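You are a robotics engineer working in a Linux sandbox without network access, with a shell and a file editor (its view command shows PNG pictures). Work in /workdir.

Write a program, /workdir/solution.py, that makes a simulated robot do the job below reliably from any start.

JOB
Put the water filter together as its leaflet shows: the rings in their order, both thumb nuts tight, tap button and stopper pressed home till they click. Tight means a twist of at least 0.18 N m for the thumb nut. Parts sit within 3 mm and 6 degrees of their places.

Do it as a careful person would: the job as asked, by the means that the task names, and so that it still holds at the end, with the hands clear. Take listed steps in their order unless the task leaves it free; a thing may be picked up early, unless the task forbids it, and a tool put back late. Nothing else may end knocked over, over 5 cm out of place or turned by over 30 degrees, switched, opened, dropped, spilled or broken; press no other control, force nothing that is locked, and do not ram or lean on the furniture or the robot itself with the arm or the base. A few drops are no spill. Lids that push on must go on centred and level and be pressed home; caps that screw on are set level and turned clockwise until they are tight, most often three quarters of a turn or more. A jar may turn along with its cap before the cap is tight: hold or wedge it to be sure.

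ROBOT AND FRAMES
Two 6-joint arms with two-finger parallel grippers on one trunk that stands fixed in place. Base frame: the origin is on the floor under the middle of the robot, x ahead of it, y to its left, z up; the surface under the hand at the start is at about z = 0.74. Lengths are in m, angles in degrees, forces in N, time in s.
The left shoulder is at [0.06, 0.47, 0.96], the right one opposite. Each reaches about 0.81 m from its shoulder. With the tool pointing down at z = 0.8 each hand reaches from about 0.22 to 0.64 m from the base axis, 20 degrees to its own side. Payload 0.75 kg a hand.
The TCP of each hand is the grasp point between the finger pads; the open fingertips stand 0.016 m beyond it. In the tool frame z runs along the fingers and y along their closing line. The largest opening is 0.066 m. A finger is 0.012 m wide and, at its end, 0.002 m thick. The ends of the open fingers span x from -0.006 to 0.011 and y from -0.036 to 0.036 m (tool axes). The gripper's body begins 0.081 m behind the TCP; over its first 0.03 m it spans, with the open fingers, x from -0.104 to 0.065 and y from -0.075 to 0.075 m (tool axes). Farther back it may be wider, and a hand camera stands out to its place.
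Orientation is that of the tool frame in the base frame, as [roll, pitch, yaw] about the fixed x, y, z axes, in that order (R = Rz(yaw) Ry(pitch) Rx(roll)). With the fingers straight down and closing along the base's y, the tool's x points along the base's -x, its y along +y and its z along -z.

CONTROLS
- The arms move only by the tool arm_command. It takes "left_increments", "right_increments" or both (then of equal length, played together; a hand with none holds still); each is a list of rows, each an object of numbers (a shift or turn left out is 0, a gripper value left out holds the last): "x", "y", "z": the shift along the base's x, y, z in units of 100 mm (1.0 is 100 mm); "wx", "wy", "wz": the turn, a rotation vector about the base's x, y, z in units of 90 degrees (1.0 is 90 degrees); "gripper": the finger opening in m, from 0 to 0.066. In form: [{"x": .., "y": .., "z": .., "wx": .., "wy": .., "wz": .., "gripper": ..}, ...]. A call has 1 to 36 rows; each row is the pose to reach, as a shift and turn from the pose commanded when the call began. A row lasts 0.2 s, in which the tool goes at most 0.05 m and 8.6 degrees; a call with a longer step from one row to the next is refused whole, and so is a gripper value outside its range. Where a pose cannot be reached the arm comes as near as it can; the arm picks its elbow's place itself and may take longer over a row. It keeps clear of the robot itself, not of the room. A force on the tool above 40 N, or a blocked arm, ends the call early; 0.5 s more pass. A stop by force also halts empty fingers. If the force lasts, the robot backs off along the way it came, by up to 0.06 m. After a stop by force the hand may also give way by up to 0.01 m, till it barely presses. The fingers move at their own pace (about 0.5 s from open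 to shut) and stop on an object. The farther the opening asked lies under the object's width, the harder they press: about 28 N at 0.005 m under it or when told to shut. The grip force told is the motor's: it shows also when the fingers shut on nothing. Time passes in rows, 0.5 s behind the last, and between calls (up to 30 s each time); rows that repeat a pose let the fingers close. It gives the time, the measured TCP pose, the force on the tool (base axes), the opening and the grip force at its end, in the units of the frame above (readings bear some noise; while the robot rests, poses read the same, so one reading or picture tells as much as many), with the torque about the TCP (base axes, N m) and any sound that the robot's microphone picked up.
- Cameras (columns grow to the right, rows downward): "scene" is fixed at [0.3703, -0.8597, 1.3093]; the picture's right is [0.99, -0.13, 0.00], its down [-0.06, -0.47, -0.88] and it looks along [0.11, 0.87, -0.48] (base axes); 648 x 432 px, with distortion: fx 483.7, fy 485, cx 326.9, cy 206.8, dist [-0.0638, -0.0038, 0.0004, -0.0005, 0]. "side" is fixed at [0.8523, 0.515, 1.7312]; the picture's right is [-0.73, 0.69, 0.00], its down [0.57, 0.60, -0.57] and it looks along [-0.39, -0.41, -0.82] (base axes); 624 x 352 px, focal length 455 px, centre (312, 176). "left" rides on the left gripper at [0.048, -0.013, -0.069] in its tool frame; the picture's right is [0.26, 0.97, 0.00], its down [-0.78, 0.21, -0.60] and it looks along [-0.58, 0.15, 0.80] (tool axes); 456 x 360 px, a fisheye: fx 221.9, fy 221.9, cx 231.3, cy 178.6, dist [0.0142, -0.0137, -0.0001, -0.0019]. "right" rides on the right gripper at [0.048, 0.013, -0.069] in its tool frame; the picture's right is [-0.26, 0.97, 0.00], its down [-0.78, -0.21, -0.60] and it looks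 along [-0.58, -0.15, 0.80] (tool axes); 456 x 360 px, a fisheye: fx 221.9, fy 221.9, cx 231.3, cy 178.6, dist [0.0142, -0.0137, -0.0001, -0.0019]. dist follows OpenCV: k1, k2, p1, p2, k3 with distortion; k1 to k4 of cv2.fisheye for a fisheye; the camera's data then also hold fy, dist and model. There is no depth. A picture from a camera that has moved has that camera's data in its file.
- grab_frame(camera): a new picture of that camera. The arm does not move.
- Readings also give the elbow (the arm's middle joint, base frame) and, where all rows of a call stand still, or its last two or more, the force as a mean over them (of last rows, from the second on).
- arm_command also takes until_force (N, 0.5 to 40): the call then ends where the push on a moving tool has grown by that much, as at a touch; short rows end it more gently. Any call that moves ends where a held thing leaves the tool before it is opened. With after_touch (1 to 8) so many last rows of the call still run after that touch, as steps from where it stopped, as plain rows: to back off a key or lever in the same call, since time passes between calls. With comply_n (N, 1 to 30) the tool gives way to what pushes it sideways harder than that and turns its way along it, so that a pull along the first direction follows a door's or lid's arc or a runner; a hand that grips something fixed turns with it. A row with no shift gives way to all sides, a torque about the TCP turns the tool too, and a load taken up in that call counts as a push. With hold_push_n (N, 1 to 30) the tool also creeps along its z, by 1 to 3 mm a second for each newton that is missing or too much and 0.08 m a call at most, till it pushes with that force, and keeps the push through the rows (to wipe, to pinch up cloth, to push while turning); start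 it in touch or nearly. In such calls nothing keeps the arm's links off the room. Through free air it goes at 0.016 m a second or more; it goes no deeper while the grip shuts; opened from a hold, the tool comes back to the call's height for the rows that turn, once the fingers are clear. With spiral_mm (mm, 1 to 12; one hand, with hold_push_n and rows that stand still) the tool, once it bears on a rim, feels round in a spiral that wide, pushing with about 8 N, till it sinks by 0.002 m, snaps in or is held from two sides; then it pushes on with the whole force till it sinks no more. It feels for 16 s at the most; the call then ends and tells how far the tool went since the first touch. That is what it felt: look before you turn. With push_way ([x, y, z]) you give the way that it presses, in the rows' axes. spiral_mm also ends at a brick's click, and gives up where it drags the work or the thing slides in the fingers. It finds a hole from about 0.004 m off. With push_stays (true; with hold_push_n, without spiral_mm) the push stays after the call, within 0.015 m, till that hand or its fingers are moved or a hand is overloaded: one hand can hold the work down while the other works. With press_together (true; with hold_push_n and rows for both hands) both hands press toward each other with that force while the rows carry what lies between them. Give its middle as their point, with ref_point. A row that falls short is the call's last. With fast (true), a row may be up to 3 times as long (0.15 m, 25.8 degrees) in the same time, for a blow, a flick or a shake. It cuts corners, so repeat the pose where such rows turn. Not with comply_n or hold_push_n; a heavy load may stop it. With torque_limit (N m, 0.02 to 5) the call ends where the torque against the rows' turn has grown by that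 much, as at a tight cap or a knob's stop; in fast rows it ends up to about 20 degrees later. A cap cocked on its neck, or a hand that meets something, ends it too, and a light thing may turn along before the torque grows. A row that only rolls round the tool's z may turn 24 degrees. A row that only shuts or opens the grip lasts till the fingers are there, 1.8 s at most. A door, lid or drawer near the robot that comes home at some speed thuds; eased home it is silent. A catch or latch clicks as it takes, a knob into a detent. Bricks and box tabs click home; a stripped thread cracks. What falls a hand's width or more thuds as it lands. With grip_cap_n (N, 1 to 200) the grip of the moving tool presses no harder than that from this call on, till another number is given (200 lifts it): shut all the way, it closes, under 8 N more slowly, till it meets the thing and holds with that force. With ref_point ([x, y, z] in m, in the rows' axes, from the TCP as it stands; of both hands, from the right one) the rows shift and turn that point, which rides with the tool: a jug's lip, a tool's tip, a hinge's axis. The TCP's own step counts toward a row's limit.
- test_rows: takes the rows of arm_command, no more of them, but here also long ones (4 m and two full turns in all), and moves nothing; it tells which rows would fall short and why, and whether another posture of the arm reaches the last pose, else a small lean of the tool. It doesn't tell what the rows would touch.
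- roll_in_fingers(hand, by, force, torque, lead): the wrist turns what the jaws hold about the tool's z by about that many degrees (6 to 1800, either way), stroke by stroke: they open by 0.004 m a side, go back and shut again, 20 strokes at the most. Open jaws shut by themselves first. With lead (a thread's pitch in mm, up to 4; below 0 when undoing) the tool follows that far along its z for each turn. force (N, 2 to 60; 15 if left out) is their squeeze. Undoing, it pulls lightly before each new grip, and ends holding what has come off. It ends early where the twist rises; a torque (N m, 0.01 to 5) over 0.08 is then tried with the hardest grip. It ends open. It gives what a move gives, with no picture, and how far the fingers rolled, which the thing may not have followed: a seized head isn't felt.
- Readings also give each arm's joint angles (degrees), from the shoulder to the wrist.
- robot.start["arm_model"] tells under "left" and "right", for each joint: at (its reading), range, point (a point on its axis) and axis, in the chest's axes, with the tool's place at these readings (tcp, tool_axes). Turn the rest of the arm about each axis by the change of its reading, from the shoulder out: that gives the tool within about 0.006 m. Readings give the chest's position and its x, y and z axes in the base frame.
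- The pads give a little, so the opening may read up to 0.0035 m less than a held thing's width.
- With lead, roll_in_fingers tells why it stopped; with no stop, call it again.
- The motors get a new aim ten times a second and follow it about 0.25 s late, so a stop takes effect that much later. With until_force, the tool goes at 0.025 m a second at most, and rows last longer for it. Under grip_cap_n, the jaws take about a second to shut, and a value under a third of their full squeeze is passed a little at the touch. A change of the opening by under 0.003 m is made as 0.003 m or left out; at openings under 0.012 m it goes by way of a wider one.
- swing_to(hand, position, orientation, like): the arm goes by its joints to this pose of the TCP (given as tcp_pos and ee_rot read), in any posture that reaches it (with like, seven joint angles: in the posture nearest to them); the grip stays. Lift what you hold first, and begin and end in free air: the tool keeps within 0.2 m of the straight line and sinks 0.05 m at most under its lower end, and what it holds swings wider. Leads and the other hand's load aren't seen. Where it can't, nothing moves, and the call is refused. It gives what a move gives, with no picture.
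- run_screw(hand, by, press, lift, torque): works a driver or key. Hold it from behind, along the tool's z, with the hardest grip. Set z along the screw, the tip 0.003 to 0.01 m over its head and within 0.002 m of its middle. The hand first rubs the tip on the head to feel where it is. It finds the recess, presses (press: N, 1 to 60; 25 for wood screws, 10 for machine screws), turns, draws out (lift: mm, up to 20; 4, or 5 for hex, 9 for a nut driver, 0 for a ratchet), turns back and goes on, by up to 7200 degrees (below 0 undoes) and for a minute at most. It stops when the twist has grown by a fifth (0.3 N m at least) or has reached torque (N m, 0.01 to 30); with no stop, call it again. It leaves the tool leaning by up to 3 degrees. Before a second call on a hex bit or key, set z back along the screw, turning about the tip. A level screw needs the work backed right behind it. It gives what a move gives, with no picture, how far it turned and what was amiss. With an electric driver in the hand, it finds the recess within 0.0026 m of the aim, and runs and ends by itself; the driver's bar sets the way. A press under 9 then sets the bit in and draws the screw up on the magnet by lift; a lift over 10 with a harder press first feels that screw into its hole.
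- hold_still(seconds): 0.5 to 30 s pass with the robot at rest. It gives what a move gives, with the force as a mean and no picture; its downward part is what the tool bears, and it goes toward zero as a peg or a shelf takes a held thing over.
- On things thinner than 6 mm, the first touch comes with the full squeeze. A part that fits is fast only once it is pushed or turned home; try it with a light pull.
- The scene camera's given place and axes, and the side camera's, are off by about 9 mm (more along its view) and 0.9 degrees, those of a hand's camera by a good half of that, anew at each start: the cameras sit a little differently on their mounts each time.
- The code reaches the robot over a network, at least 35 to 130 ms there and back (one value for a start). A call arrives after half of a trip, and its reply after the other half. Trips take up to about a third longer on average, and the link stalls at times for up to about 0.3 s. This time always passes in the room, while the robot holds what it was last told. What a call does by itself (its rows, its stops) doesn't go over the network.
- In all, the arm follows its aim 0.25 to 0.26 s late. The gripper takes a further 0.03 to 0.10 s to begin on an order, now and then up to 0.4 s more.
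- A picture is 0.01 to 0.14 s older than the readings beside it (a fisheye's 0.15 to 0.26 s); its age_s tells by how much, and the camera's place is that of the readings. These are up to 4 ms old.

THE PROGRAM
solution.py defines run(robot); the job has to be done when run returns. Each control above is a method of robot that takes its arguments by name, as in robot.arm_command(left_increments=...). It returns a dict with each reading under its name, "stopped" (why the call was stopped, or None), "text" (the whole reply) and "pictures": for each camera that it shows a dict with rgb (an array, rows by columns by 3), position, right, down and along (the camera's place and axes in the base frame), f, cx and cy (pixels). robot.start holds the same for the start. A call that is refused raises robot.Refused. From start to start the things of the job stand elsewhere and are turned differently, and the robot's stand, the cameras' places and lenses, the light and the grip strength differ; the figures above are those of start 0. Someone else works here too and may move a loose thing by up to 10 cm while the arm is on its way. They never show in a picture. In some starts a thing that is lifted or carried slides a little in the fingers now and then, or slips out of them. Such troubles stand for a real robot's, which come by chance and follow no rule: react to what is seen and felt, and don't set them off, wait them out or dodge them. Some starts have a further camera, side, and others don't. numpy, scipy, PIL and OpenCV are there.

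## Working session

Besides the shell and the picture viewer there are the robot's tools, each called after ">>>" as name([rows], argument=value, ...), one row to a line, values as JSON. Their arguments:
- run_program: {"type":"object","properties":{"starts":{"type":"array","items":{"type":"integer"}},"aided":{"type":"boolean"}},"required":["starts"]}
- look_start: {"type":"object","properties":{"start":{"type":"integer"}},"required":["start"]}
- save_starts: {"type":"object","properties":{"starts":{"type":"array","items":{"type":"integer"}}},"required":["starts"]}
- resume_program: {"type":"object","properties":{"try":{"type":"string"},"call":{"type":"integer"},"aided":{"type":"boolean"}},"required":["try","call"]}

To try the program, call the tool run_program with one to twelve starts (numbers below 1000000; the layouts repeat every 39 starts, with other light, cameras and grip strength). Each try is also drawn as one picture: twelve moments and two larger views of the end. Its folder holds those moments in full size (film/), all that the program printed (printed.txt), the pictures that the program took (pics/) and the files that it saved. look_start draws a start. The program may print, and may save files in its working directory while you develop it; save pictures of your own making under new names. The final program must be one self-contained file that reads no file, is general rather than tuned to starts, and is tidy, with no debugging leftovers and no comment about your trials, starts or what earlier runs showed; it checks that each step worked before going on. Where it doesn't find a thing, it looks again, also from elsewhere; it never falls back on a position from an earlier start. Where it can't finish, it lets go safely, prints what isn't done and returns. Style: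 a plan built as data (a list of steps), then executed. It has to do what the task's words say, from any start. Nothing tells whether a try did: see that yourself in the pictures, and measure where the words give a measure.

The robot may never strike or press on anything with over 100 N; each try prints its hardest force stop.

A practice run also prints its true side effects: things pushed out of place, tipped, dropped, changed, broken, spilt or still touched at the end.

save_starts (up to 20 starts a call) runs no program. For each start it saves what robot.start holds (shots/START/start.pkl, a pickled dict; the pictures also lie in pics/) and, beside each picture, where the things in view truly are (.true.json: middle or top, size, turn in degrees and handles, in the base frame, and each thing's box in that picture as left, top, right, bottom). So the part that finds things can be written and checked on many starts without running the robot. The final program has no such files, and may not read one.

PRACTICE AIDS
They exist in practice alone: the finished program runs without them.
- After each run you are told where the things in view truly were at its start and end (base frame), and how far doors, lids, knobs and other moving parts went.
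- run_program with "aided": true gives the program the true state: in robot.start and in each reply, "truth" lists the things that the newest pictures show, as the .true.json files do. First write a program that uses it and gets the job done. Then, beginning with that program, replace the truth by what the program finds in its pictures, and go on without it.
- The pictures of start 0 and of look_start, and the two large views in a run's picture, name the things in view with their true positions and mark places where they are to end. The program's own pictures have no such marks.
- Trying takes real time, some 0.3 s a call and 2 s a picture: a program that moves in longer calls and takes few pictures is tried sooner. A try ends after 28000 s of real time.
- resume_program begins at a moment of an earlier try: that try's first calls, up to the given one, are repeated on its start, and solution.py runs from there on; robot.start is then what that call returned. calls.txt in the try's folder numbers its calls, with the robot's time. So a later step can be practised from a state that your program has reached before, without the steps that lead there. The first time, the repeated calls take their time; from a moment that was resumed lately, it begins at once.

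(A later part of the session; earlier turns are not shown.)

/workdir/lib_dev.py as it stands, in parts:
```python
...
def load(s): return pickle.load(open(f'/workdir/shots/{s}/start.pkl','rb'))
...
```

>>> run_program(starts=[40,43,47,49,50,56,61,62,64,69,74,76], aided=true)

```text
start 40: the program ran to its end; ended at 2449 s after 1268 calls; force stops 0; side effects: none; picture: runs/043_start40/film.png
truly, at the start (base frame, m): filter base middle [0.495, -0.024, 0.861], turned -90.0 degrees; rubber seat middle [0.317, 0.068, 0.756], turned 24.0 degrees; mineral ring middle [0.353, 0.199, 0.761], turned -85.0 degrees; upper tank middle [0.626, 0.286, 0.804], turned 75.0 degrees; carbon ring middle [0.478, 0.402, 0.761], turned -177.0 degrees; ceramic candle middle [0.433, 0.121, 0.783], turned -90.0 degrees; rubber seat middle [0.355, -0.386, 0.756], turned -90.0 degrees; mineral ring middle [0.285, -0.307, 0.749], turned 17.0 degrees; carbon ring middle [0.33, -0.232, 0.761], turned -57.0 degrees; sand ring middle [0.326, 0.328, 0.761], turned -176.0 degrees; sand ring middle [0.33, 0.0, 0.761], turned 73.0 degrees; ceramic candle middle [0.417, -0.235, 0.783], turned 26.0 degrees; tank lid middle [0.557, -0.422, 0.769], turned 97.0 degrees; thumb nut middle [0.319, 0.393, 0.76], turned -109.0 degrees; thumb nut middle [0.504, -0.262, 0.76], turned -61.0 degrees; filler stopper middle [0.56, -0.169, 0.764], turned -1.0 degrees
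truly, at the end (base frame, m): filter base middle [0.495, -0.02, 0.861], turned -85.0 degrees; rubber seat middle [0.511, 0.02, 0.889], turned 98.0 degrees; mineral ring middle [0.512, 0.02, 0.903], turned -154.0 degrees; upper tank middle [0.515, -0.018, 0.937], turned -10.0 degrees; carbon ring middle [0.511, 0.02, 0.921], turned 89.0 degrees; ceramic candle middle [0.512, 0.019, 0.925], turned -146.0 degrees; rubber seat middle [0.518, -0.058, 0.889], turned 47.0 degrees; mineral ring middle [0.518, -0.057, 0.903], turned 94.0 degrees; carbon ring middle [0.518, -0.057, 0.921], turned 30.0 degrees; sand ring middle [0.511, 0.021, 0.939], turned -113.0 degrees; sand ring middle [0.518, -0.057, 0.939], turned 97.0 degrees; ceramic candle middle [0.518, -0.057, 0.925], turned 102.0 degrees; tank lid middle [0.515, -0.018, 0.999], turned -162.0 degrees; thumb nut middle [0.511, 0.02, 0.964], turned -134.0 degrees; thumb nut middle [0.518, -0.058, 0.964], turned -63.0 degrees; filler stopper middle [0.515, -0.018, 1.018], turned -26.0 degrees
The filter is put together.

start 43: the program ran to its end; ended at 2544 s after 1309 calls; force stops 0; side effects: none; picture: runs/043_start43/film.png
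truly, at the start (base frame, m): filter base middle [0.502, -0.056, 0.861], turned -89.0 degrees; rubber seat middle [0.344, 0.216, 0.756], turned -90.0 degrees; mineral ring middle [0.347, 0.324, 0.761], turned 21.0 degrees; upper tank middle [0.512, 0.365, 0.804], turned 160.0 degrees; carbon ring middle [0.243, 0.203, 0.761], turned -110.0 degrees; ceramic candle middle [0.458, 0.184, 0.783], turned 133.0 degrees; rubber seat middle [0.356, -0.311, 0.756], turned -30.0 degrees; mineral ring middle [0.333, -0.161, 0.761], turned -113.0 degrees; carbon ring middle [0.212, -0.05, 0.757], turned -111.0 degrees; sand ring middle [0.243, 0.423, 0.758], turned -14.0 degrees; sand ring middle [0.277, -0.277, 0.761], turned -97.0 degrees; ceramic candle middle [0.276, 0.086, 0.783], turned -66.0 degrees; tank lid middle [0.397, -0.478, 0.768], turned 91.0 degrees; thumb nut middle [0.227, 0.281, 0.752], turned -148.0 degrees; thumb nut middle [0.249, -0.217, 0.76], turned 31.0 degrees; filler stopper middle [0.446, -0.319, 0.764], turned -2.0 degrees
truly, at the end (base frame, m): filter base middle [0.49, -0.051, 0.861], turned -94.0 degrees; rubber seat middle [0.512, -0.013, 0.889], turned -179.0 degrees; mineral ring middle [0.512, -0.013, 0.903], turned -92.0 degrees; upper tank middle [0.51, -0.052, 0.937], turned 41.0 degrees; carbon ring middle [0.512, -0.014, 0.921], turned -20.0 degrees; ceramic candle middle [0.513, -0.014, 0.925], turned 70.0 degrees; rubber seat middle [0.507, -0.092, 0.889], turned 72.0 degrees; mineral ring middle [0.508, -0.091, 0.903], turned -58.0 degrees; carbon ring middle [0.508, -0.091, 0.921], turned 119.0 degrees; sand ring middle [0.513, -0.013, 0.939], turned -172.0 degrees; sand ring middle [0.508, -0.091, 0.939], turned -23.0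 degrees; ceramic candle middle [0.507, -0.091, 0.925], turned -94.0 degrees; tank lid middle [0.51, -0.051, 0.999], turned -124.0 degrees; thumb nut middle [0.513, -0.014, 0.964], turned -73.0 degrees; thumb nut middle [0.507, -0.091, 0.964], turned -167.0 degrees; filler stopper middle [0.51, -0.051, 1.018], turned 94.0 degrees
The filter is put together.

start 47: the program ran to its end; ended at 2482 s after 1311 calls; force stops 0; side effects: none; picture: runs/043_start47/film.png
truly, at the start (base frame, m): filter base middle [0.477, -0.107, 0.861], turned -91.0 degrees; rubber seat middle [0.505, 0.048, 0.756], turned 91.0 degrees; mineral ring middle [0.324, -0.137, 0.761], turned 157.0 degrees; upper tank middle [0.503, 0.357, 0.802], turned -166.0 degrees; carbon ring middle [0.492, 0.16, 0.761], turned -158.0 degrees; ceramic candle middle [0.328, 0.307, 0.783], turned -151.0 degrees; rubber seat middle [0.3, -0.539, 0.756], turned 5.0 degrees; mineral ring middle [0.425, -0.238, 0.761], turned 90.0 degrees; carbon ring middle [0.417, -0.475, 0.761], turned -25.0 degrees; sand ring middle [0.43, 0.101, 0.761], turned 7.0 degrees; sand ring middle [0.346, -0.31, 0.761], turned -52.0 degrees; ceramic candle middle [0.493, -0.241, 0.783], turned -2.0 degrees; tank lid middle [0.57, -0.45, 0.769], turned 5.0 degrees; thumb nut middle [0.31, 0.083, 0.76], turned -47.0 degrees; thumb nut middle [0.442, -0.3, 0.76], turned -159.0 degrees; filler stopper middle [0.368, -0.376, 0.764], turned 68.0 degrees
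truly, at the end (base frame, m): filter base middle [0.476, -0.11, 0.861], turned -93.0 degrees; rubber seat middle [0.497, -0.073, 0.889], turned 28.0 degrees; mineral ring middle [0.497, -0.073, 0.903], turned -124.0 degrees; upper tank middle [0.496, -0.111, 0.937], turned 110.0 degrees; carbon ring middle [0.498, -0.072, 0.921], turned 138.0 degrees; ceramic candle middle [0.497, -0.073, 0.925], turned 85.0 degrees; rubber seat middle [0.494, -0.15, 0.889], turned 170.0 degrees; mineral ring middle [0.494, -0.15, 0.903], turned 110.0 degrees; carbon ring middle [0.494, -0.15, 0.921], turned -53.0 degrees; sand ring middle [0.494, -0.149, 0.939], turned -128.0 degrees; ceramic candle middle [0.494, -0.15, 0.925], turned -17.0 degrees; tank lid middle [0.496, -0.111, 0.999], turned -8.0 degrees; thumb nut middle [0.497, -0.072, 0.964], turned -161.0 degrees; thumb nut middle [0.493, -0.15, 0.964], turned 116.0 degrees; filler stopper middle [0.496, -0.111, 1.018], turned -4.0 degrees; tap button middle [0.38, -0.105, 0.823], turned -100.0 degrees
The filter is put together.

start 49: the program ran to its end; ended at 943 s after 443 calls; force stops 0; side effects: none; picture: runs/043_start49/film.png
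truly, at the start (base frame, m): filter base middle [0.425, 0.051, 0.861], turned -88.0 degrees; rubber seat middle [0.247, 0.144, 0.756], turned -163.0 degrees; mineral ring middle [0.218, 0.473, 0.759], turned 119.0 degrees; upper tank middle [0.572, 0.316, 0.803], turned -132.0 degrees; carbon ring middle [0.309, 0.311, 0.761], turned -154.0 degrees; ceramic candle middle [0.359, 0.194, 0.783], turned -88.0 degrees; rubber seat middle [0.326, -0.277, 0.756], turned 51.0 degrees; mineral ring middle [0.291, -0.386, 0.761], turned -104.0 degrees; carbon ring middle [0.24, -0.194, 0.758], turned -57.0 degrees; sand ring middle [0.303, 0.444, 0.761], turned -66.0 degrees; sand ring middle [0.274, -0.026, 0.761], turned -154.0 degrees; ceramic candle middle [0.537, -0.083, 0.783], turned -126.0 degrees; tank lid middle [0.521, -0.26, 0.769], turned 83.0 degrees; thumb nut middle [0.382, 0.458, 0.76], turned -142.0 degrees; thumb nut middle [0.366, -0.408, 0.754], turned 11.0 degrees; filler stopper middle [0.581, 0.122, 0.753], turned -63.0 degrees
truly, at the end (base frame, m): filter base middle [0.425, 0.051, 0.861], turned -88.0 degrees; rubber seat middle [0.247, 0.144, 0.756], turned -163.0 degrees; mineral ring middle [0.217, 0.473, 0.759], turned 120.0 degrees; upper tank middle [0.572, 0.317, 0.803], turned -132.0 degrees; carbon ring middle [0.361, 0.297, 0.761], turned -155.0 degrees; ceramic candle middle [0.359, 0.194, 0.783], turned -88.0 degrees; rubber seat middle [0.326, -0.277, 0.756], turned 51.0 degrees; mineral ring middle [0.291, -0.386, 0.761], turned -104.0 degrees; carbon ring middle [0.24, -0.194, 0.758], turned -57.0 degrees; sand ring middle [0.303, 0.444, 0.761], turned -66.0 degrees; sand ring middle [0.274, -0.026, 0.761], turned -154.0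 degrees; ceramic candle middle [0.537, -0.083, 0.783], turned -126.0 degrees; tank lid middle [0.521, -0.26, 0.769], turned 83.0 degrees; thumb nut middle [0.382, 0.458, 0.76], turned -142.0 degrees; thumb nut middle [0.366, -0.408, 0.754], turned 11.0 degrees; filler stopper middle [0.581, 0.122, 0.753], turned -63.0 degrees
Stopped, because the tap button did not click. Not done: press the tap button, fit a rubber seat, fit a rubber seat, fit a mineral ring, fit a mineral ring, fit a carbon ring, fit a carbon ring, fit a sand ring, fit a sand ring, fit a ceramic candle, fit a ceramic candle, fit a thumb nut, fit a thumb nut, tighten a thumb nut, tighten a thumb nut, fit the upper tank, fit the tank lid, fit the filler stopper, press the filler stopper.

start 50: the program ran to its end; ended at 2828 s after 1462 calls; force stops 0; side effects: none; picture: runs/043_start50/film.png
truly, at the start (base frame, m): filter base middle [0.504, 0.009, 0.861], turned -91.0 degrees; rubber seat middle [0.328, 0.059, 0.756], turned -53.0 degrees; mineral ring middle [0.316, 0.198, 0.759], turned -117.0 degrees; upper tank middle [0.544, 0.319, 0.804], turned 97.0 degrees; carbon ring middle [0.396, 0.29, 0.761], turned -119.0 degrees; ceramic candle middle [0.475, 0.15, 0.783], turned -24.0 degrees; rubber seat middle [0.326, -0.199, 0.756], turned 141.0 degrees; mineral ring middle [0.329, -0.277, 0.761], turned 95.0 degrees; carbon ring middle [0.489, -0.44, 0.757], turned 80.0 degrees; sand ring middle [0.576, 0.153, 0.761], turned -179.0 degrees; sand ring middle [0.536, -0.124, 0.761], turned -174.0 degrees; ceramic candle middle [0.467, -0.133, 0.783], turned -177.0 degrees; tank lid middle [0.568, -0.272, 0.769], turned -2.0 degrees; thumb nut middle [0.491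, 0.459, 0.753], turned -49.0 degrees; thumb nut middle [0.424, -0.222, 0.76], turned -90.0 degrees; filler stopper middle [0.667, -0.11, 0.757], turned -45.0 degrees
truly, at the end (base frame, m): filter base middle [0.503, 0.008, 0.861], turned -90.0 degrees; rubber seat middle [0.523, 0.047, 0.889], turned 21.0 degrees; mineral ring middle [0.523, 0.046, 0.903], turned 28.0 degrees; upper tank middle [0.523, 0.008, 0.937], turned 146.0 degrees; carbon ring middle [0.523, 0.047, 0.921], turned 145.0 degrees; ceramic candle middle [0.524, 0.047, 0.925], turned 16.0 degrees; rubber seat middle [0.523, -0.031, 0.889], turned 58.0 degrees; mineral ring middle [0.523, -0.03, 0.903], turned 25.0 degrees; carbon ring middle [0.523, -0.03, 0.921], turned -143.0 degrees; sand ring middle [0.523, 0.047, 0.939], turned -141.0 degrees; sand ring middle [0.523, -0.03, 0.939], turned -172.0 degrees; ceramic candle middle [0.524, -0.03, 0.925], turned 138.0 degrees; tank lid middle [0.523, 0.008, 0.999], turned -26.0 degrees; thumb nut middle [0.523, -0.031, 0.964], turned 132.0 degrees; filler stopper middle [0.523, 0.008, 1.018], turned 14.0 degrees; tap button middle [0.407, 0.008, 0.823], turned 36.0 degrees
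The filter is put together.

start 56: the program ran to its end; ended at 2628 s after 1317 calls; force stops 0; side effects: none; picture: runs/043_start56/film.png
truly, at the start (base frame, m): filter base middle [0.46, -0.035, 0.861], turned -90.0 degrees; rubber seat middle [0.263, -0.047, 0.753], turned -122.0 degrees; mineral ring middle [0.329, 0.202, 0.761], turned 137.0 degrees; upper tank middle [0.561, 0.329, 0.804], turned 35.0 degrees; carbon ring middle [0.267, 0.38, 0.758], turned -29.0 degrees; ceramic candle middle [0.626, -0.011, 0.778], turned 134.0 degrees; rubber seat middle [0.36, -0.325, 0.756], turned -72.0 degrees; mineral ring middle [0.26, -0.293, 0.756], turned 26.0 degrees; carbon ring middle [0.47, -0.196, 0.761], turned -61.0 degrees; sand ring middle [0.279, 0.309, 0.761], turned 52.0 degrees; sand ring middle [0.379, -0.252, 0.761], turned 9.0 degrees; ceramic candle middle [0.459, 0.148, 0.783], turned 66.0 degrees; tank lid middle [0.545, -0.36, 0.769], turned 132.0 degrees; thumb nut middle [0.389, 0.317, 0.76], turned 102.0 degrees; thumb nut middle [0.314, -0.456, 0.76], turned 13.0 degrees; filler stopper middle [0.402, -0.172, 0.764], turned -168.0 degrees
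truly, at the end (base frame, m): filter base middle [0.417, -0.041, 0.861], turned -91.0 degrees; rubber seat middle [0.437, -0.002, 0.889], turned 102.0 degrees; mineral ring middle [0.437, -0.002, 0.903], turned -153.0 degrees; upper tank middle [0.437, -0.04, 0.937], turned 57.0 degrees; ceramic candle middle [0.436, -0.08, 0.925], turned -174.0 degrees; rubber seat middle [0.436, -0.08, 0.889], turned -110.0 degrees; mineral ring middle [0.436, -0.079, 0.903], turned -144.0 degrees; carbon ring middle [0.437, -0.079, 0.921], turned -62.0 degrees; sand ring middle [0.437, -0.002, 0.939], turned 123.0 degrees; sand ring middle [0.436, -0.079, 0.939], turned 19.0 degrees; ceramic candle middle [0.437, -0.002, 0.925], turned 3.0 degrees; tank lid middle [0.437, -0.04, 0.999], turned 131.0 degrees; thumb nut middle [0.437, -0.002, 0.964], turned -77.0 degrees; thumb nut middle [0.436, -0.08, 0.964], turned -135.0 degrees; filler stopper middle [0.437, -0.04, 1.018], turned 132.0 degrees; tap button middle [0.32, -0.039, 0.823], turned -18.0 degrees
The filter is put together.

start 61: the program ran to its end; ended at 3317 s after 1598 calls; force stops 0; side effects: none; picture: runs/043_start61/film.png
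truly, at the start (base frame, m): filter base middle [0.608, -0.041, 0.861], turned 1.0 degrees; rubber seat middle [0.409, 0.104, 0.756], turned -91.0 degrees; mineral ring middle [0.39, 0.331, 0.761], turned 22.0 degrees; upper tank middle [0.629, 0.309, 0.804], turned -162.0 degrees; carbon ring middle [0.547, 0.154, 0.761], turned 174.0 degrees; ceramic candle middle [0.387, 0.03, 0.783], turned -91.0 degrees; rubber seat middle [0.41, -0.407, 0.756], turned 69.0 degrees; mineral ring middle [0.699, -0.203, 0.758], turned -134.0 degrees; carbon ring middle [0.6, -0.193, 0.761], turned 101.0 degrees; sand ring middle [0.379, 0.434, 0.761], turned -118.0 degrees; sand ring middle [0.375, -0.084, 0.761], turned -7.0 degrees; ceramic candle middle [0.622, 0.149, 0.783], turned -85.0 degrees; tank lid middle [0.635, -0.37, 0.769], turned 74.0 degrees; thumb nut middle [0.5, 0.475, 0.748], turned 96.0 degrees; thumb nut middle [0.379, -0.246, 0.76], turned 127.0 degrees; filler stopper middle [0.489, -0.205, 0.764], turned 2.0 degrees
truly, at the end (base frame, m): filter base middle [0.564, -0.118, 0.861], turned -11.0 degrees; rubber seat middle [0.53, -0.091, 0.889], turned -8.0 degrees; mineral ring middle [0.53, -0.092, 0.903], turned 104.0 degrees; upper tank middle [0.568, -0.099, 0.937], turned 161.0 degrees; carbon ring middle [0.53, -0.091, 0.921], turned 123.0 degrees; ceramic candle middle [0.606, -0.106, 0.925], turned -174.0 degrees; rubber seat middle [0.606, -0.106, 0.889], turned 41.0 degrees; mineral ring middle [0.606, -0.106, 0.903], turned -99.0 degrees; carbon ring middle [0.606, -0.106, 0.921], turned 81.0 degrees; sand ring middle [0.606, -0.106, 0.939], turned -81.0 degrees; ceramic candle middle [0.53, -0.092, 0.925], turned -148.0 degrees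; tank lid middle [0.567, -0.099, 0.999], turned 63.0 degrees; thumb nut middle [0.53, -0.092, 0.964], turned 38.0 degrees; thumb nut middle [0.606, -0.106, 0.964], turned -81.0 degrees; filler stopper middle [0.567, -0.099, 1.018], turned 50.0 degrees; tap button middle [0.546, -0.213, 0.823], turned 46.0 degrees
The filter is put together.

start 62: the program ran to its end; ended at 2661 s after 1377 calls; force stops 0; side effects: none; picture: runs/043_start62/film.png
truly, at the start (base frame, m): filter base middle [0.457, 0.061, 0.861], turned -91.0 degrees; rubber seat middle [0.341, 0.306, 0.756], turned 111.0 degrees; mineral ring middle [0.469, 0.199, 0.761], turned 149.0 degrees; upper tank middle [0.503, 0.34, 0.804], turned -91.0 degrees; carbon ring middle [0.308, 0.521, 0.755], turned 92.0 degrees; ceramic candle middle [0.295, 0.192, 0.783], turned 51.0 degrees; rubber seat middle [0.288, -0.38, 0.755], turned -65.0 degrees; mineral ring middle [0.364, -0.276, 0.761], turned 152.0 degrees; carbon ring middle [0.258, -0.122, 0.757], turned -122.0 degrees; sand ring middle [0.462, 0.484, 0.761], turned 164.0 degrees; sand ring middle [0.294, 0.029, 0.761], turned 147.0 degrees; ceramic candle middle [0.394, -0.083, 0.783], turned -91.0 degrees; tank lid middle [0.524, -0.257, 0.769], turned -9.0 degrees; thumb nut middle [0.268, 0.405, 0.751], turned -20.0 degrees; thumb nut middle [0.388, -0.197, 0.76], turned 78.0 degrees; filler stopper middle [0.677, 0.19, 0.752], turned -106.0 degrees
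truly, at the end (base frame, m): filter base middle [0.466, 0.07, 0.861], turned -99.0 degrees; rubber seat middle [0.491, 0.106, 0.889], turned -173.0 degrees; mineral ring middle [0.492, 0.105, 0.903], turned 45.0 degrees; upper tank middle [0.485, 0.067, 0.937], turned -54.0 degrees; carbon ring middle [0.492, 0.105, 0.921], turned -45.0 degrees; ceramic candle middle [0.492, 0.105, 0.925], turned 115.0 degrees; rubber seat middle [0.479, 0.029, 0.889], turned 83.0 degrees; mineral ring middle [0.478, 0.029, 0.903], turned -125.0 degrees; carbon ring middle [0.478, 0.029, 0.921], turned -24.0 degrees; sand ring middle [0.492, 0.106, 0.939], turned 169.0 degrees; sand ring middle [0.478, 0.029, 0.939], turned 104.0 degrees; ceramic candle middle [0.479, 0.029, 0.925], turned -124.0 degrees; tank lid middle [0.486, 0.066, 0.999], turned 79.0 degrees; thumb nut middle [0.491, 0.106, 0.964], turned 106.0 degrees; thumb nut middle [0.479, 0.029, 0.964], turned 19.0 degrees; filler stopper middle [0.486, 0.066, 1.018], turned 11.0 degrees
The filter is put together.

start 64: the program ran to its end; ended at 2428 s after 1257 calls; force stops 0; side effects: none; picture: runs/043_start64/film.png
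truly, at the start (base frame, m): filter base middle [0.475, -0.034, 0.861], turned -86.0 degrees; rubber seat middle [0.286, 0.06, 0.756], turned -90.0 degrees; mineral ring middle [0.489, 0.143, 0.761], turned 85.0 degrees; upper tank middle [0.513, 0.357, 0.804], turned -68.0 degrees; carbon ring middle [0.586, 0.184, 0.761], turned -110.0 degrees; ceramic candle middle [0.27, 0.3, 0.783], turned -139.0 degrees; rubber seat middle [0.453, -0.459, 0.756], turned 170.0 degrees; mineral ring middle [0.329, -0.11, 0.761], turned -174.0 degrees; carbon ring middle [0.365, -0.273, 0.761], turned -49.0 degrees; sand ring middle [0.3, 0.162, 0.761], turned 169.0 degrees; sand ring middle [0.284, -0.04, 0.759], turned 108.0 degrees; ceramic candle middle [0.424, -0.183, 0.783], turned -86.0 degrees; tank lid middle [0.532, -0.311, 0.769], turned -86.0 degrees; thumb nut middle [0.247, 0.387, 0.754], turned -113.0 degrees; thumb nut middle [0.336, -0.495, 0.751], turned -109.0 degrees; filler stopper middle [0.575, -0.168, 0.764], turned 9.0 degrees
truly, at the end (base frame, m): filter base middle [0.474, -0.032, 0.861], turned -86.0 degrees; rubber seat middle [0.491, 0.008, 0.889], turned -17.0 degrees; mineral ring middle [0.492, 0.008, 0.903], turned 123.0 degrees; upper tank middle [0.494, -0.031, 0.937], turned -36.0 degrees; carbon ring middle [0.492, 0.008, 0.921], turned -156.0 degrees; ceramic candle middle [0.492, 0.008, 0.925], turned -64.0 degrees; rubber seat middle [0.496, -0.07, 0.889], turned 146.0 degrees; mineral ring middle [0.497, -0.069, 0.903], turned 114.0 degrees; carbon ring middle [0.496, -0.069, 0.921], turned -120.0 degrees; sand ring middle [0.492, 0.008, 0.939], turned 145.0 degrees; sand ring middle [0.496, -0.069, 0.939], turned -8.0 degrees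; ceramic candle middle [0.497, -0.069, 0.925], turned -135.0 degrees; tank lid middle [0.495, -0.03, 0.999], turned -109.0 degrees; thumb nut middle [0.491, 0.008, 0.964], turned -116.0 degrees; thumb nut middle [0.496, -0.07, 0.964], turned -37.0 degrees; filler stopper middle [0.495, -0.03, 1.018], turned -29.0 degrees
The filter is put together.

start 69: the program ran to its end; ended at 2641 s after 1369 calls; force stops 0; side effects: none; picture: runs/043_start69/film.png
truly, at the start (base frame, m): filter base middle [0.532, 0.006, 0.861], turned -91.0 degrees; rubber seat middle [0.344, 0.194, 0.754], turned 71.0 degrees; mineral ring middle [0.425, 0.242, 0.761], turned -118.0 degrees; upper tank middle [0.641, 0.37, 0.804], turned -88.0 degrees; carbon ring middle [0.656, 0.151, 0.761], turned 47.0 degrees; ceramic candle middle [0.475, 0.152, 0.783], turned -91.0 degrees; rubber seat middle [0.333, -0.426, 0.755], turned 105.0 degrees; mineral ring middle [0.328, -0.349, 0.757], turned -109.0 degrees; carbon ring middle [0.364, -0.242, 0.761], turned 67.0 degrees; sand ring middle [0.502, 0.226, 0.761], turned -180.0 degrees; sand ring middle [0.352, -0.01, 0.761], turned 7.0 degrees; ceramic candle middle [0.445, -0.455, 0.778], turned 141.0 degrees; tank lid middle [0.566, -0.275, 0.769], turned -91.0 degrees; thumb nut middle [0.566, 0.243, 0.76], turned -33.0 degrees; thumb nut middle [0.442, -0.255, 0.76], turned 52.0 degrees; filler stopper middle [0.48, -0.147, 0.764], turned -105.0 degrees
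truly, at the end (base frame, m): filter base middle [0.534, 0.002, 0.861], turned -93.0 degrees; rubber seat middle [0.555, 0.04, 0.889], turned 169.0 degrees; upper tank middle [0.553, 0.001, 0.937], turned -66.0 degrees; ceramic candle middle [0.556, 0.039, 0.925], turned -33.0 degrees; rubber seat middle [0.552, -0.038, 0.889], turned -17.0 degrees; mineral ring middle [0.552, -0.037, 0.903], turned 144.0 degrees; carbon ring middle [0.551, -0.037, 0.921], turned 150.0 degrees; sand ring middle [0.555, 0.04, 0.939], turned -139.0 degrees; sand ring middle [0.551, -0.037, 0.939], turned 29.0 degrees; ceramic candle middle [0.552, -0.037, 0.925], turned -114.0 degrees; tank lid middle [0.553, 0.0, 0.999], turned -7.0 degrees; thumb nut middle [0.555, 0.04, 0.964], turned 157.0 degrees; thumb nut middle [0.551, -0.038, 0.964], turned 23.0 degrees; filler stopper middle [0.553, 0.0, 1.018], turned -34.0 degrees; tap button middle [0.437, 0.007, 0.823], turned 155.0 degrees
The filter is put together.

start 74: the program ran to its end; ended at 866 s after 399 calls; force stops 0; side effects: none; picture: runs/043_start74/film.png
truly, at the start (base frame, m): filter base middle [0.406, 0.003, 0.861], turned -89.0 degrees; rubber seat middle [0.452, 0.14, 0.756], turned 92.0 degrees; mineral ring middle [0.214, -0.059, 0.758], turned 85.0 degrees; upper tank middle [0.537, 0.304, 0.804], turned -131.0 degrees; carbon ring middle [0.257, 0.425, 0.761], turned 20.0 degrees; ceramic candle middle [0.246, 0.185, 0.783], turned -53.0 degrees; rubber seat middle [0.23, -0.33, 0.756], turned 168.0 degrees; mineral ring middle [0.214, -0.262, 0.757], turned 94.0 degrees; carbon ring middle [0.234, -0.447, 0.758], turned -168.0 degrees; sand ring middle [0.246, 0.35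, 0.761], turned -59.0 degrees; sand ring middle [0.226, -0.127, 0.761], turned -130.0 degrees; ceramic candle middle [0.437, -0.139, 0.783], turned 111.0 degrees; tank lid middle [0.476, -0.353, 0.769], turned -5.0 degrees; thumb nut middle [0.325, 0.46, 0.748], turned 31.0 degrees; thumb nut middle [0.294, -0.389, 0.76], turned 8.0 degrees; filler stopper middle [0.569, -0.18, 0.757], turned 40.0 degrees
truly, at the end (base frame, m): filter base middle [0.406, 0.003, 0.861], turned -89.0 degrees; rubber seat middle [0.452, 0.14, 0.756], turned 92.0 degrees; mineral ring middle [0.214, -0.059, 0.758], turned 85.0 degrees; upper tank middle [0.537, 0.304, 0.804], turned -131.0 degrees; carbon ring middle [0.257, 0.425, 0.761], turned 20.0 degrees; ceramic candle middle [0.246, 0.185, 0.783], turned -53.0 degrees; rubber seat middle [0.23, -0.33, 0.756], turned 168.0 degrees; mineral ring middle [0.214, -0.262, 0.757], turned 94.0 degrees; carbon ring middle [0.234, -0.447, 0.758], turned -168.0 degrees; sand ring middle [0.226, -0.127, 0.761], turned -130.0 degrees; ceramic candle middle [0.437, -0.139, 0.783], turned 111.0 degrees; tank lid middle [0.476, -0.353, 0.769], turned -5.0 degrees; thumb nut middle [0.325, 0.46, 0.748], turned 31.0 degrees; thumb nut middle [0.294, -0.389, 0.76], turned 8.0 degrees; filler stopper middle [0.57, -0.18, 0.757], turned 40.0 degrees; tap button middle [0.31, 0.001, 0.823], turned 86.0 degrees
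Stopped, because the tap button did not click. Not done: press the tap button, fit a rubber seat, fit a rubber seat, fit a mineral ring, fit a mineral ring, fit a carbon ring, fit a carbon ring, fit a sand ring, fit a sand ring, fit a ceramic candle, fit a ceramic candle, fit a thumb nut, fit a thumb nut, tighten a thumb nut, tighten a thumb nut, fit the upper tank, fit the tank lid, fit the filler stopper, press the filler stopper.

start 76: the program ran to its end; ended at 2700 s after 1378 calls; force stops 0; side effects: none; picture: runs/043_start76/film.png
truly, at the start (base frame, m): filter base middle [0.462, -0.113, 0.861], turned -90.0 degrees; rubber seat middle [0.307, 0.14, 0.756], turned 78.0 degrees; mineral ring middle [0.393, 0.103, 0.761], turned -30.0 degrees; upper tank middle [0.604, 0.184, 0.804], turned 71.0 degrees; carbon ring middle [0.296, -0.113, 0.761], turned -66.0 degrees; ceramic candle middle [0.292, 0.012, 0.783], turned -57.0 degrees; rubber seat middle [0.27, -0.489, 0.755], turned -179.0 degrees; mineral ring middle [0.289, -0.372, 0.761], turned -56.0 degrees; carbon ring middle [0.345, -0.448, 0.761], turned 174.0 degrees; sand ring middle [0.451, 0.321, 0.761], turned -114.0 degrees; sand ring middle [0.294, -0.202, 0.761], turned -168.0 degrees; ceramic candle middle [0.32, -0.292, 0.783], turned 168.0 degrees; tank lid middle [0.499, -0.394, 0.769], turned -90.0 degrees; thumb nut middle [0.304, 0.3, 0.76], turned -50.0 degrees; thumb nut middle [0.463, -0.514, 0.76], turned 132.0 degrees; filler stopper middle [0.626, -0.242, 0.757], turned 136.0 degrees
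truly, at the end (base frame, m): filter base middle [0.369, -0.125, 0.861], turned -90.0 degrees; rubber seat middle [0.388, -0.086, 0.889], turned 29.0 degrees; mineral ring middle [0.388, -0.086, 0.903], turned -54.0 degrees; upper tank middle [0.388, -0.125, 0.937], turned -40.0 degrees; carbon ring middle [0.388, -0.164, 0.921], turned -66.0 degrees; ceramic candle middle [0.388, -0.087, 0.925], turned -93.0 degrees; rubber seat middle [0.388, -0.164, 0.889], turned 0.0 degrees; mineral ring middle [0.388, -0.164, 0.903], turned -32.0 degrees; carbon ring middle [0.389, -0.086, 0.921], turned -149.0 degrees; sand ring middle [0.389, -0.086, 0.939], turned -78.0 degrees; sand ring middle [0.388, -0.164, 0.939], turned -120.0 degrees; ceramic candle middle [0.388, -0.163, 0.925], turned -180.0 degrees; tank lid middle [0.387, -0.124, 0.999], turned -54.0 degrees; thumb nut middle [0.389, -0.086, 0.964], turned -74.0 degrees; thumb nut middle [0.388, -0.164, 0.964], turned 100.0 degrees; tap button middle [0.272, -0.124, 0.823], turned -120.0 degrees
The filter is put together.
```

```bash
cd /workdir; head -70 runs/043_start74/out.txt; echo ------; head -70 runs/043_start49/out.txt
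```

```text
survey [1 0s] 
  search [70 178s] base tap button rubber seat mineral ring carbon ring sand ring ceramic candle thumb nut upper tank tank lid filler stopper
prepare [70 178s] 
fit [70 178s] fit the tap button 0
  search [70 178s] 
  rec 0.6487 tap button[259.2, 269.2, 760.7]t0
  =inspect tap button[259.2, 269.2, 760.7]t0 from tap button[259.0, 267.9, 760.6]t0 true[-5.2, 2.8, 0.3]t0 
  =plan_move left lean6 c1.0 ->FINAL  
  pick [75 217s] tap button[259.2, 269.2, 760.7]t0 left lean6 c1.0 ->FINAL
    =close_in 0.0008821 aside[0.4 0.3] 
    =see_in_hand  [ 3.9  0.1 12.6] ax[-5.9 -0. ] a0.60 op26.6 
  =see_in_hand  [ 3.9  0.1 12.3] ax[-5.9  0. ] a0.65 op26.6 
  =base_stands  True a0.65 
  line_up [95 244s] left fit the tap button 0
    =close_in 0.0008564 aside[0.7 1. ] 
    =see_in_hand  [ 3.9  0.1 12.7] ax[-5.9 -0. ] a0.62 op26.6 
    =close_in 0.0009831 aside[-0.2 -0.2] 
    =see_in_hand  [ 3.9  0.1 12.6] ax[-5.9  0. ] a0.62 op26.6 
  =lower 0.0007958  
  !! 115 snap None
  =check  1 miss[-0.1 -0.1  0. ] a0.56 true[-2.2, 4.4, -0.6]t0 
press [119 270s] press the tap button 0
  =close_in 0.000384 aside[-1.4 -0.5] 
  =lower 0.007176  
  XX press Trouble the tap button did not click
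recover [138 303s] 
find_base_again [141 307s] 
  =measure_base  True [428.3  -2.3] -179.6 a0.46 
press [155 349s] press the tap button 0
  =close_in -0.001543 aside[-0.3  1.1] 
  =lower 0.00954  
  XX press Trouble the tap button did not click
recover [174 377s] 
find_base_again [177 380s] 
  =measure_base  True [428.4  -2.3] -179.6 a0.48 
press [191 419s] press the tap button 0
  =close_in 0.0009831 aside[-0.2 -0.3] 
  =lower 0.006968  
  XX press Trouble the tap button did not click
recover [211 447s] 
find_base_again [214 451s] 
  =measure_base  True [428.6  -2.3] -179.6 a0.49 
press [228 492s] press the tap button 0
  =close_in 0.0002893 aside[0.5 0.3] 
  =lower 0.006893  
  XX press Trouble the tap button did not click
recover [249 527s] 
find_base_again [252 531s] 
  =measure_base  True [428.4  -2.1] -179.5 a0.45 
press [265 575s] press the tap button 0
  =close_in -0.0005831 aside[-0.4  0.9] 
  =lower 0.00949  
  XX press Trouble the tap button did not click
recover [285 610s] 
find_base_again [288 614s] 
  =measure_base  True [428.8  -2.3] -179.3 a0.47 
press [302 664s] press the tap button 0
  =close_in -0.001327 aside[-0.1  1.2] 
  =lower 0.009897  
  XX press Trouble the tap button did not click
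recover [320 691s] 
find_base_again [323 695s] 
  =measure_base  True [428.5  -2.3] -179.3 a0.45 
press [337 738s] press the tap button 0
  =close_in -0.0009786 aside[-0.4 -0.9] 
  =lower 0.008008  
  XX press Trouble the tap button did not click
recover [357 772s] 
find_base_again [360 775s] 
  =measure_base  True [428.5  -2.5] -179.4 a0.47 
------
survey [1 0s] 
  search [71 184s] base tap button rubber seat mineral ring carbon ring sand ring ceramic candle thumb nut upper tank tank lid filler stopper
prepare [71 184s] 
fit [71 184s] fit the tap button 0
  search [71 184s] 
  rec 0.689 tap button[249.9, 268.4, 760.6]t0
  =inspect tap button[249.9, 268.4, 760.6]t0 from tap button[249.5, 267.7, 760.6]t0  
  =plan_move left lean6 c1.3 ->FINAL  
  pick [77 226s] tap button[249.9, 268.4, 760.6]t0 left lean6 c1.3 ->FINAL
    =close_in 0.0009937 aside[0.1 0.5] 
    =see_in_hand  [ 4.6  0.1 12. ] ax[-6. -0.] a0.61 op26.5 
  =see_in_hand  [ 4.4  0.  12.2] ax[-6.  0.] a0.66 op26.5 
  =base_stands  True a0.68 
  line_up [97 255s] left fit the tap button 0
    =close_in -0.0002795 aside[-0.7  1.2] 
    =see_in_hand  [ 4.2  0.1 12.5] ax[-6.  0.] a0.67 op26.5 
    =close_in 0.0008449 aside[-0.7 -0.7] 
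    =see_in_hand  [ 4.4  0.1 12.3] ax[-6. -0.] a0.65 op26.5 
    =close_in -1.433e-05 aside[-0.5  0.6] 
    =see_in_hand  [ 4.4  0.1 12.3] ax[-6.  0.] a0.65 op26.5 
    =close_in 0.0007026 aside[0.3 0.3] 
    =see_in_hand  [ 4.4  0.1 12.4] ax[-6. -0.] a0.65 op26.5 
  =lower 0.0009157  
  !! 139 snap None
  =check  1 miss[-0.1  0.4  0. ] a0.60  
press [143 302s] press the tap button 0
  =close_in -0.0002283 aside[1.1 1.4] 
  =lower 0.007256  
  XX press Trouble the tap button did not click
recover [162 326s] 
find_base_again [165 330s] 
  =measure_base  True [444.1  59. ] -176.6 a0.59 
press [179 374s] press the tap button 0
  =close_in 0.0003332 aside[0.  0.1] 
  =lower 0.007645  
  XX press Trouble the tap button did not click
recover [200 407s] 
find_base_again [203 410s] 
  =measure_base  True [443.9  59.1] -176.9 a0.55 
press [220 465s] press the tap button 0
  =close_in -0.0002264 aside[-0.2 -0.2] 
  =lower 0.008831  
  XX press Trouble the tap button did not click
recover [241 498s] 
find_base_again [244 502s] 
  =measure_base  True [444.3  59.6] -177.0 a0.54 
press [261 556s] press the tap button 0
  =close_in -0.0002076 aside[-0.1 -0.1] 
  =lower 0.008769  
  XX press Trouble the tap button did not click
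recover [284 597s] 
find_base_again [287 601s] 
  =measure_base  True [444.3  59.3] -176.9 a0.58 
press [301 648s] press the tap button 0
  =close_in 0.0006063 aside[ 0.3 -0.2] 
  =lower 0.006524  
  XX press Trouble the tap button did not click
recover [322 678s] 
find_base_again [325 682s] 
  =measure_base  True [444.3  58.9] -176.8 a0.57 
press [342 737s] press the tap button 0
  =close_in -0.0007474 aside[-0.1 -1.5] 
  =lower 0.009501  
  XX press Trouble the tap button did not click
recover [363 775s] 
find_base_again [366 778s] 
  =measure_base  True [444.2  59.2] -176.6 a0.54 
press [382 826s] press the tap button 0
  =close_in 0.0009964 aside[-0.3  0. ] 
  =lower 0.007012  
```

```bash
cd /workdir; python summ.py 043
```

```text
043_start40 prepare@71 F S | f:thum-@675 L. L. | t:thum@738 s19 T s T s B | t:thum-@918 s22 T s T s B | f:lid@1134 B L... || last p:fill cpu 135.53
043_start43 t:thum@736 s16 T s T s B | t:thum-@887 s21 T s T s T s B | f:lid@1162 ? B L.. || last p:fill cpu 149.71
043_start47 f:btn@71 L...... L... X(tap button does not sit in its place) B | t:thum@817 s9 T s T s B | t:thum-@936 s16 T s T s | f:uppe@1074 S B L... | f:lid@1170 B L... || last p:fill cpu 148.12
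043_start49 f:btn@71 L.... | p:btn@143 X(tap button did not click) B X(tap button did not click) B X(tap button did not click) B X(tap button did not click) B X(tap button did not click) B X(tap button did not click) B X(tap button did not click) B || last p:btn cpu 88.55
043_start50 f:btn@72 S L... | f:rubb@158 L.. L. | f:sand@464 X(sand ring is no longer where it was) B ? L. | f:sand-@542 X(something is in way to sand ring) B S L. | f:cera-@683 L. L..... B L.. | f:thum@825 L.... | t:thum@946 s20 T s T s B | t:thum-@1104 s19 T s T s T s B | f:lid@1310 B L. | f:fill@1365 S L. || last p:fill cpu 186.43
043_start56 prepare@71 F D B S | f:btn@132 S L.. | t:thum@838 s9 T s T s T s B | t:thum-@968 s17 T s T s | f:uppe@1112 B L. | f:lid@1168 B L. | f:fill@1222 L.... || last p:fill cpu 170.28
043_start61 prepare@74 D F S B D B | f:btn@220 S X(something is in way to tap button) B X(something is in way to tap button) B S L. | f:rubb@411 ? L.. | f:mine@532 B L... | f:mine-@605 B L.. | f:thum-@990 L.... | t:thum@1059 s24 T s T s T s B | t:thum-@1246 s17 T s T s B | f:uppe@1402 S L. | f:lid@1469 B L. || last p:fill cpu 197.3
043_start62 f:mine@237 B L. | f:mine-@299 X(something is in way to mineral ring) B L... | t:thum@759 s17 T s T s T s B | t:thum-@989 s16 T s T s B | f:lid@1195 B L. | f:fill@1251 S L.... || last p:fill cpu 169.1
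043_start64 f:thum-@681 S L. | t:thum@752 s17 T s T s | t:thum-@898 s21 T s T s B | f:lid@1118 B L. | f:fill@1174 ? L.. || last p:fill cpu 160.57
043_start69 f:carb@326 L.... | f:cera@519 B L.. | f:thum@641 B L. | t:thum@730 s23 T s2 T s T s B | t:thum-@985 s24 T s T s T s B | f:uppe@1174 L.... | f:lid@1249 B L. || last p:fill cpu 140.15
043_start74 p:btn@119 X(tap button did not click) B X(tap button did not click) B X(tap button did not click) B X(tap button did not click) B X(tap button did not click) B X(tap button did not click) B X(tap button did not click) B || last p:btn cpu 90.36
043_start76 prepare@69 F D F S B D B S | t:thum@877 s9 T s T s B | t:thum-@1002 s10 T s T s B | f:uppe@1131 L X(upper tank does not lie well in finger) S B L.... | f:lid@1258 B L. || last p:fill cpu 170.85
```

```bash
cd /workdir; cat > z1.py <<'E'
import pickle,sys,glob,collections
import numpy as np
for d in sorted(glob.glob('runs/04[03]_start*')):
    L=pickle.load(open(d+'/log.pkl','rb')); S=pickle.load(open(d+'/snaps.pkl','rb'))
    out=[]
    for i,(n,k,r) in enumerate(L):
        if r.get('heard'):
            st=[s for s in S if s['call']<=i and s['name'] in('fit','press','tighten','prepare')][-1]
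            rows=k.get('left_increments') or k.get('right_increments') or []
            out.append(f"{i}:{r['heard']}@{st['args'][1][:14] if len(st['args'])>1 else ''}/{n[:3]}{len(rows)}{'c' if 'hold_push_n' in k else ''}{'g' if rows and 'gripper' in rows[0] else ''}")
    print(d[5:],*out)
print([r.keys() for n,k,r in L if n=='grab_frame'][0])
E
python z1.py; sed -n 1,50p runs/043_start47/out.txt
```

```text
040_start12 203:snap@fit the tap bu/arm5c 1228:snap@press the fill/arm3
040_start13 193:snap@press the tap /arm3 1382:snap@press the fill/arm3
040_start2 127:snap@press the tap /arm3 1294:snap@press the fill/arm3
040_start24 420:snap@press the tap /arm8c 1533:snap@press the fill/arm3
040_start26 163:snap@fit the tap bu/arm8c 1261:snap@press the fill/arm3
040_start28 147:snap@press the tap /arm8c 1454:snap@press the fill/arm3
040_start29 124:snap@press the tap /arm3 1284:snap@press the fill/arm3
040_start3 234:snap@fit the tap bu/arm8c 1396:snap@press the fill/arm3
040_start5 173:snap@press the tap /arm3 1522:snap@press the fill/arm3
040_start6 603:snap@press the tap /arm3 1697:snap@press the fill/arm3
040_start7 247:snap@press the tap /arm3 1705:snap@press the fill/arm3
040_start9 120:snap@press the tap /arm8c 1369:snap@press the fill/arm3
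043_start40 143:snap@fit the tap bu/arm5c 1261:snap@press the fill/arm3
043_start43 130:snap@press the tap /arm8c 1302:snap@press the fill/arm3
043_start47 255:snap@press the tap /arm3 1304:snap@press the fill/arm3
043_start49 139:snap@fit the tap bu/arm2
043_start50 152:snap@fit the tap bu/arm5c 1455:snap@press the fill/arm3
043_start56 231:snap@press the tap /arm3 1310:snap@press the fill/arm3
043_start61 408:snap@press the tap /arm3 1591:snap@press the fill/arm3
043_start62 106:snap@fit the tap bu/arm8c 1371:snap@press the fill/arm3
043_start64 121:snap@fit the tap bu/arm8c 1250:snap@press the fill/arm3
043_start69 129:snap@fit the tap bu/arm5c 1362:snap@press the fill/arm3
043_start74 115:snap@fit the tap bu/arm2
043_start76 267:snap@press the tap /arm3 1372:snap@press the fill/arm3
dict_keys(['stopped', 'taken', 'truth', 'pictures'])
survey [1 0s] 
  search [71 180s] base tap button rubber seat mineral ring carbon ring sand ring ceramic candle thumb nut upper tank tank lid filler stopper
prepare [71 180s] 
fit [71 180s] fit the tap button 0
  search [71 180s] 
  rec 0.6411 tap button[280.6, 0.6, 755.8]t39
  =inspect tap button[280.6, 0.6, 755.8]t39 from tap button[280.0, 0.0, 755.7]t42  
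  =plan_move left lean15 c1.0 ->FINAL  
  pick [77 223s] tap button[280.6, 0.6, 755.8]t39 left lean15 c1.0 ->FINAL
    =close_in -0.001066 aside[0.  0.5] 
    =see_in_hand  [3.2 0.1 9.3] ax[-36.2  -0. ] a0.65 op26.6 
  =see_in_hand  [3.3 0.1 9.3] ax[-36.2  -0. ] a0.70 op26.6 
  =base_stands  True a0.49 
  line_up [96 249s] left fit the tap button 0
    =close_in 2.976e-05 aside[-0.9  0.5] 
    =see_in_hand  [3.3 0.1 9.3] ax[-36.2  -0. ] a0.71 op26.6 
    =close_in 0.0003737 aside[0.6 0.4] 
    =see_in_hand  [3.3 0.1 9.3] ax[-36.2  -0. ] a0.70 op26.6 
    =close_in 0.0002635 aside[-0.7 -1.1] 
    =see_in_hand  [3.3 0.1 9.3] ax[-36.2   0. ] a0.70 op26.6 
    =close_in -0.000217 aside[ 0.2 -0.9] 
    =see_in_hand  [3.2 0.1 9.4] ax[-36.2  -0. ] a0.70 op26.6 
    =close_in 0.0001334 aside[-0.5 -0.8] 
    =see_in_hand  [3.3 0.1 9.2] ax[-36.2   0. ] a0.70 op26.6 
    =close_in -2.49e-06 aside[ 0.3 -0.1] 
    =see_in_hand  [3.3 0.1 9.3] ax[-36.2  -0. ] a0.70 op26.6 
  =lower 0.009467  
  =see_in_hand  [3.3 0.1 9.1] ax[-36.2   0. ] a0.71 op26.6 
  =base_stands  True a0.45 
  line_up [159 311s] left fit the tap button 0
    =close_in -0.0008204 aside[-1.4 -0.2] 
    =see_in_hand  [3.1 0.1 9.6] ax[-36.2  -0. ] a0.67 op26.6 
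    =close_in -0.001607 aside[-0.3  1.7] 
    =see_in_hand  [3.1 0.1 9.5] ax[-36.2   0. ] a0.67 op26.6 
    =close_in -0.00024 aside[-0.5  0.4] 
    =see_in_hand  [3.1 0.1 9.5] ax[-36.2   0. ] a0.68 op26.6 
  =lower 0.001233  
  XX check Trouble the tap button does not sit in its place
recover [201 382s] 
find_base_again [204 385s] 
  =measure_base  True [ 492.9 -109.2] 179.0 a0.57 
fit [220 436s] fit the tap button 0
  search [220 436s] 
  rec 0.6247 tap button[376.2, -107.3, 824.9]t1
  =inspect tap button[376.2, -107.3, 824.9]t1 from tap button[377.6, -107.8, 825.1]t0  
  =check  0 miss[-0.4 -0.2  0. ] a0.66  
press [236 498s] press the tap button 0
  =close_in -0.0001294 aside[-0.3 -0.2] 
  =lower 0.008039  
  !! 255 snap None
```

```bash
cd /workdir; grep -n -B8 -A14 "in the way" runs/043_start61/out.txt | cut -c1-190 | head -70; echo -----; grep -n -B7 -A14 "in the way" runs/043_start62/out.txt | cut -c1-190; echo ----; grep -n -B7 -A14 "in the way" runs/043_start50/out.txt | cut -c1-190
```

```text
32-    =see_in_hand  [ 6.6  0.  11.2] ax[-54.7  -0. ] a0.74 op26.3 
33-  set_down [242 595s] left
34-    =lower 0.02142  
35-  rec 0.6497 tap button[503.6, 85.1, 766.0]t89
36-  =inspect tap button[503.6, 85.1, 766.0]t89 from tap button[507.8, 79.6, 766.9]t90  
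37-  =plan_move right lean41 c2.6 ->FINAL  
38-  pick [253 622s] tap button[503.6, 85.1, 766.0]t89 right lean41 c2.6 ->FINAL
39-    =close_in 0.02513 aside[0.4 2. ] 
40:    XX pick Trouble something is in the way to the tap button
41-recover [265 650s] 
42-find_base_again [268 654s] 
43-  =measure_base  True [570.6 -91.5] -98.5 a0.59 
44-fit [284 706s] fit the tap button 0
45-  search [284 706s] 
46-  rec 0.6635 tap button[504.0, 85.4, 766.3]t88
47-  =inspect tap button[504.0, 85.4, 766.3]t88 from tap button[503.6, 85.1, 766.0]t89  
48-  =plan_move right lean46 c5.3 ->FINAL  cpu4
49-  pick [288 714s] tap button[504.0, 85.4, 766.3]t88 right lean46 c5.3 ->FINAL
50-    =close_in 0.01802 aside[-0.6  0.4] 
51:    XX pick Trouble something is in the way to the tap button
52-recover [303 748s] 
53-find_base_again [308 755s] 
54-  =measure_base  True [570.4 -91.3] -98.4 a0.58 
55-fit [321 798s] fit the tap button 0
56-  search [321 798s] 
57-  rec 0.6518 tap button[504.6, 85.6, 765.9]t85
58-  =inspect tap button[504.6, 85.6, 765.9]t85 from tap button[504.0, 85.4, 766.3]t88  
59-  =plan_move right lean47 c6.9 ->([0.4, -0.32, 0.77], 90)  cpu13
60-  pick [325 806s] tap button[504.6, 85.6, 765.9]t85 right lean47 c6.9 ->([0.4, -0.32, 0.77], 90)
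61-    =close_in -0.001541 aside[-0.4 -0.3] 
62-    =see_in_hand  [-1.7  0.  11.5] ax[-48.6   0. ] a0.52 op26.6 
63-  set_down [343 853s] right
64-    =lower 0.02102  
65-  rec 0.6562 tap button[401.3, -323.0, 765.6]t89
-----
74-fit [299 573s] fit a mineral ring -39
75-  search [299 573s] 
76-  rec 0.6254 mineral ring[470.2, 199.6, 760.9]t0
77-  =inspect mineral ring[470.2, 199.6, 760.9]t0 from mineral ring[470.0, 199.6, 761.0]t0 true[-1.2, -0.6, 0.1]t0 
78-  =plan_move left lean12 c0.7 ->FINAL  
79-  pick [305 594s] mineral ring[470.2, 199.6, 760.9]t0 left lean12 c0.7 ->FINAL
80-    =close_in 0.008318 aside[ 0.4 -0.5] 
81:    XX pick Trouble something is in the way to the mineral ring
82-recover [318 620s] 
83-find_base_again [322 626s] 
84-  =measure_base  True [478.6  61.3] 179.1 a0.57 
85-fit [336 674s] fit a mineral ring -39
86-  search [336 674s] 
87-  rec 0.6831 mineral ring[470.0, 199.4, 761.1]t0
88-  =inspect mineral ring[470.0, 199.4, 761.1]t0 from mineral ring[470.2, 199.6, 760.9]t0 true[-1.0, -0.4, -0.1]t0 
89-  =plan_move left lean54 c2.9 ->FINAL  
90-  pick [342 695s] mineral ring[470.0, 199.4, 761.1]t0 left lean54 c2.9 ->FINAL
91-    =close_in -0.0002751 aside[ 0.3 -0.1] 
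92-    =see_in_hand  [ 5.3  0.1 10.9] ax[-55.8  -0. ] a0.81 op38.6 
93-  =see_in_hand  [5.9 0.  9.2] ax[-55.8   0. ] a0.70 op38.6 
94-  =base_stands  True a0.53 
95-  line_up [361 735s] left fit a mineral ring -39
----
159-fit [542 1010s] fit a sand ring -39
160-  search [542 1010s] 
161-  rec 0.7833 sand ring[572.4, 147.8, 761.1]t0
162-  =inspect sand ring[572.4, 147.8, 761.1]t0 from sand ring[572.3, 147.6, 761.0]t0 true[3.6, 5.2, -0.1]t0 
163-  =plan_move left lean24 c3.4 ->FINAL  
164-  pick [548 1028s] sand ring[572.4, 147.8, 761.1]t0 left lean24 c3.4 ->FINAL
165-    =close_in 0.009051 aside[ 0.  -0.1] 
166:    XX pick Trouble something is in the way to the sand ring
167-recover [560 1043s] 
168-find_base_again [563 1047s] 
169-  =measure_base  True [518.    3.1] 178.7 a0.56 
170-fit [578 1096s] fit a sand ring -39
171-  search [578 1096s] 
172-  rec 0.7487 sand ring[572.4, 147.8, 761.2]t0
173-  =inspect sand ring[572.4, 147.8, 761.2]t0 from sand ring[572.4, 147.8, 761.1]t0 true[3.6, 5.2, -0.2]t0 
174-  =plan_move left lean12 c1.0 ->([0.38, 0.18, 0.76], 0)  cpu4
175-  pick [582 1106s] sand ring[572.4, 147.8, 761.2]t0 left lean12 c1.0 ->([0.38, 0.18, 0.76], 0)
176-    =close_in 0.0007915 aside[0.1 0.1] 
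177-    =see_in_hand  [ 1.9  0.1 11.5] ax[-11.9   0. ] a0.82 op38.9 
178-  set_down [596 1130s] left
179-    =lower 0.02116  
180-  rec 0.5858 sand ring[384.4, 180.9, 761.2]t0
```

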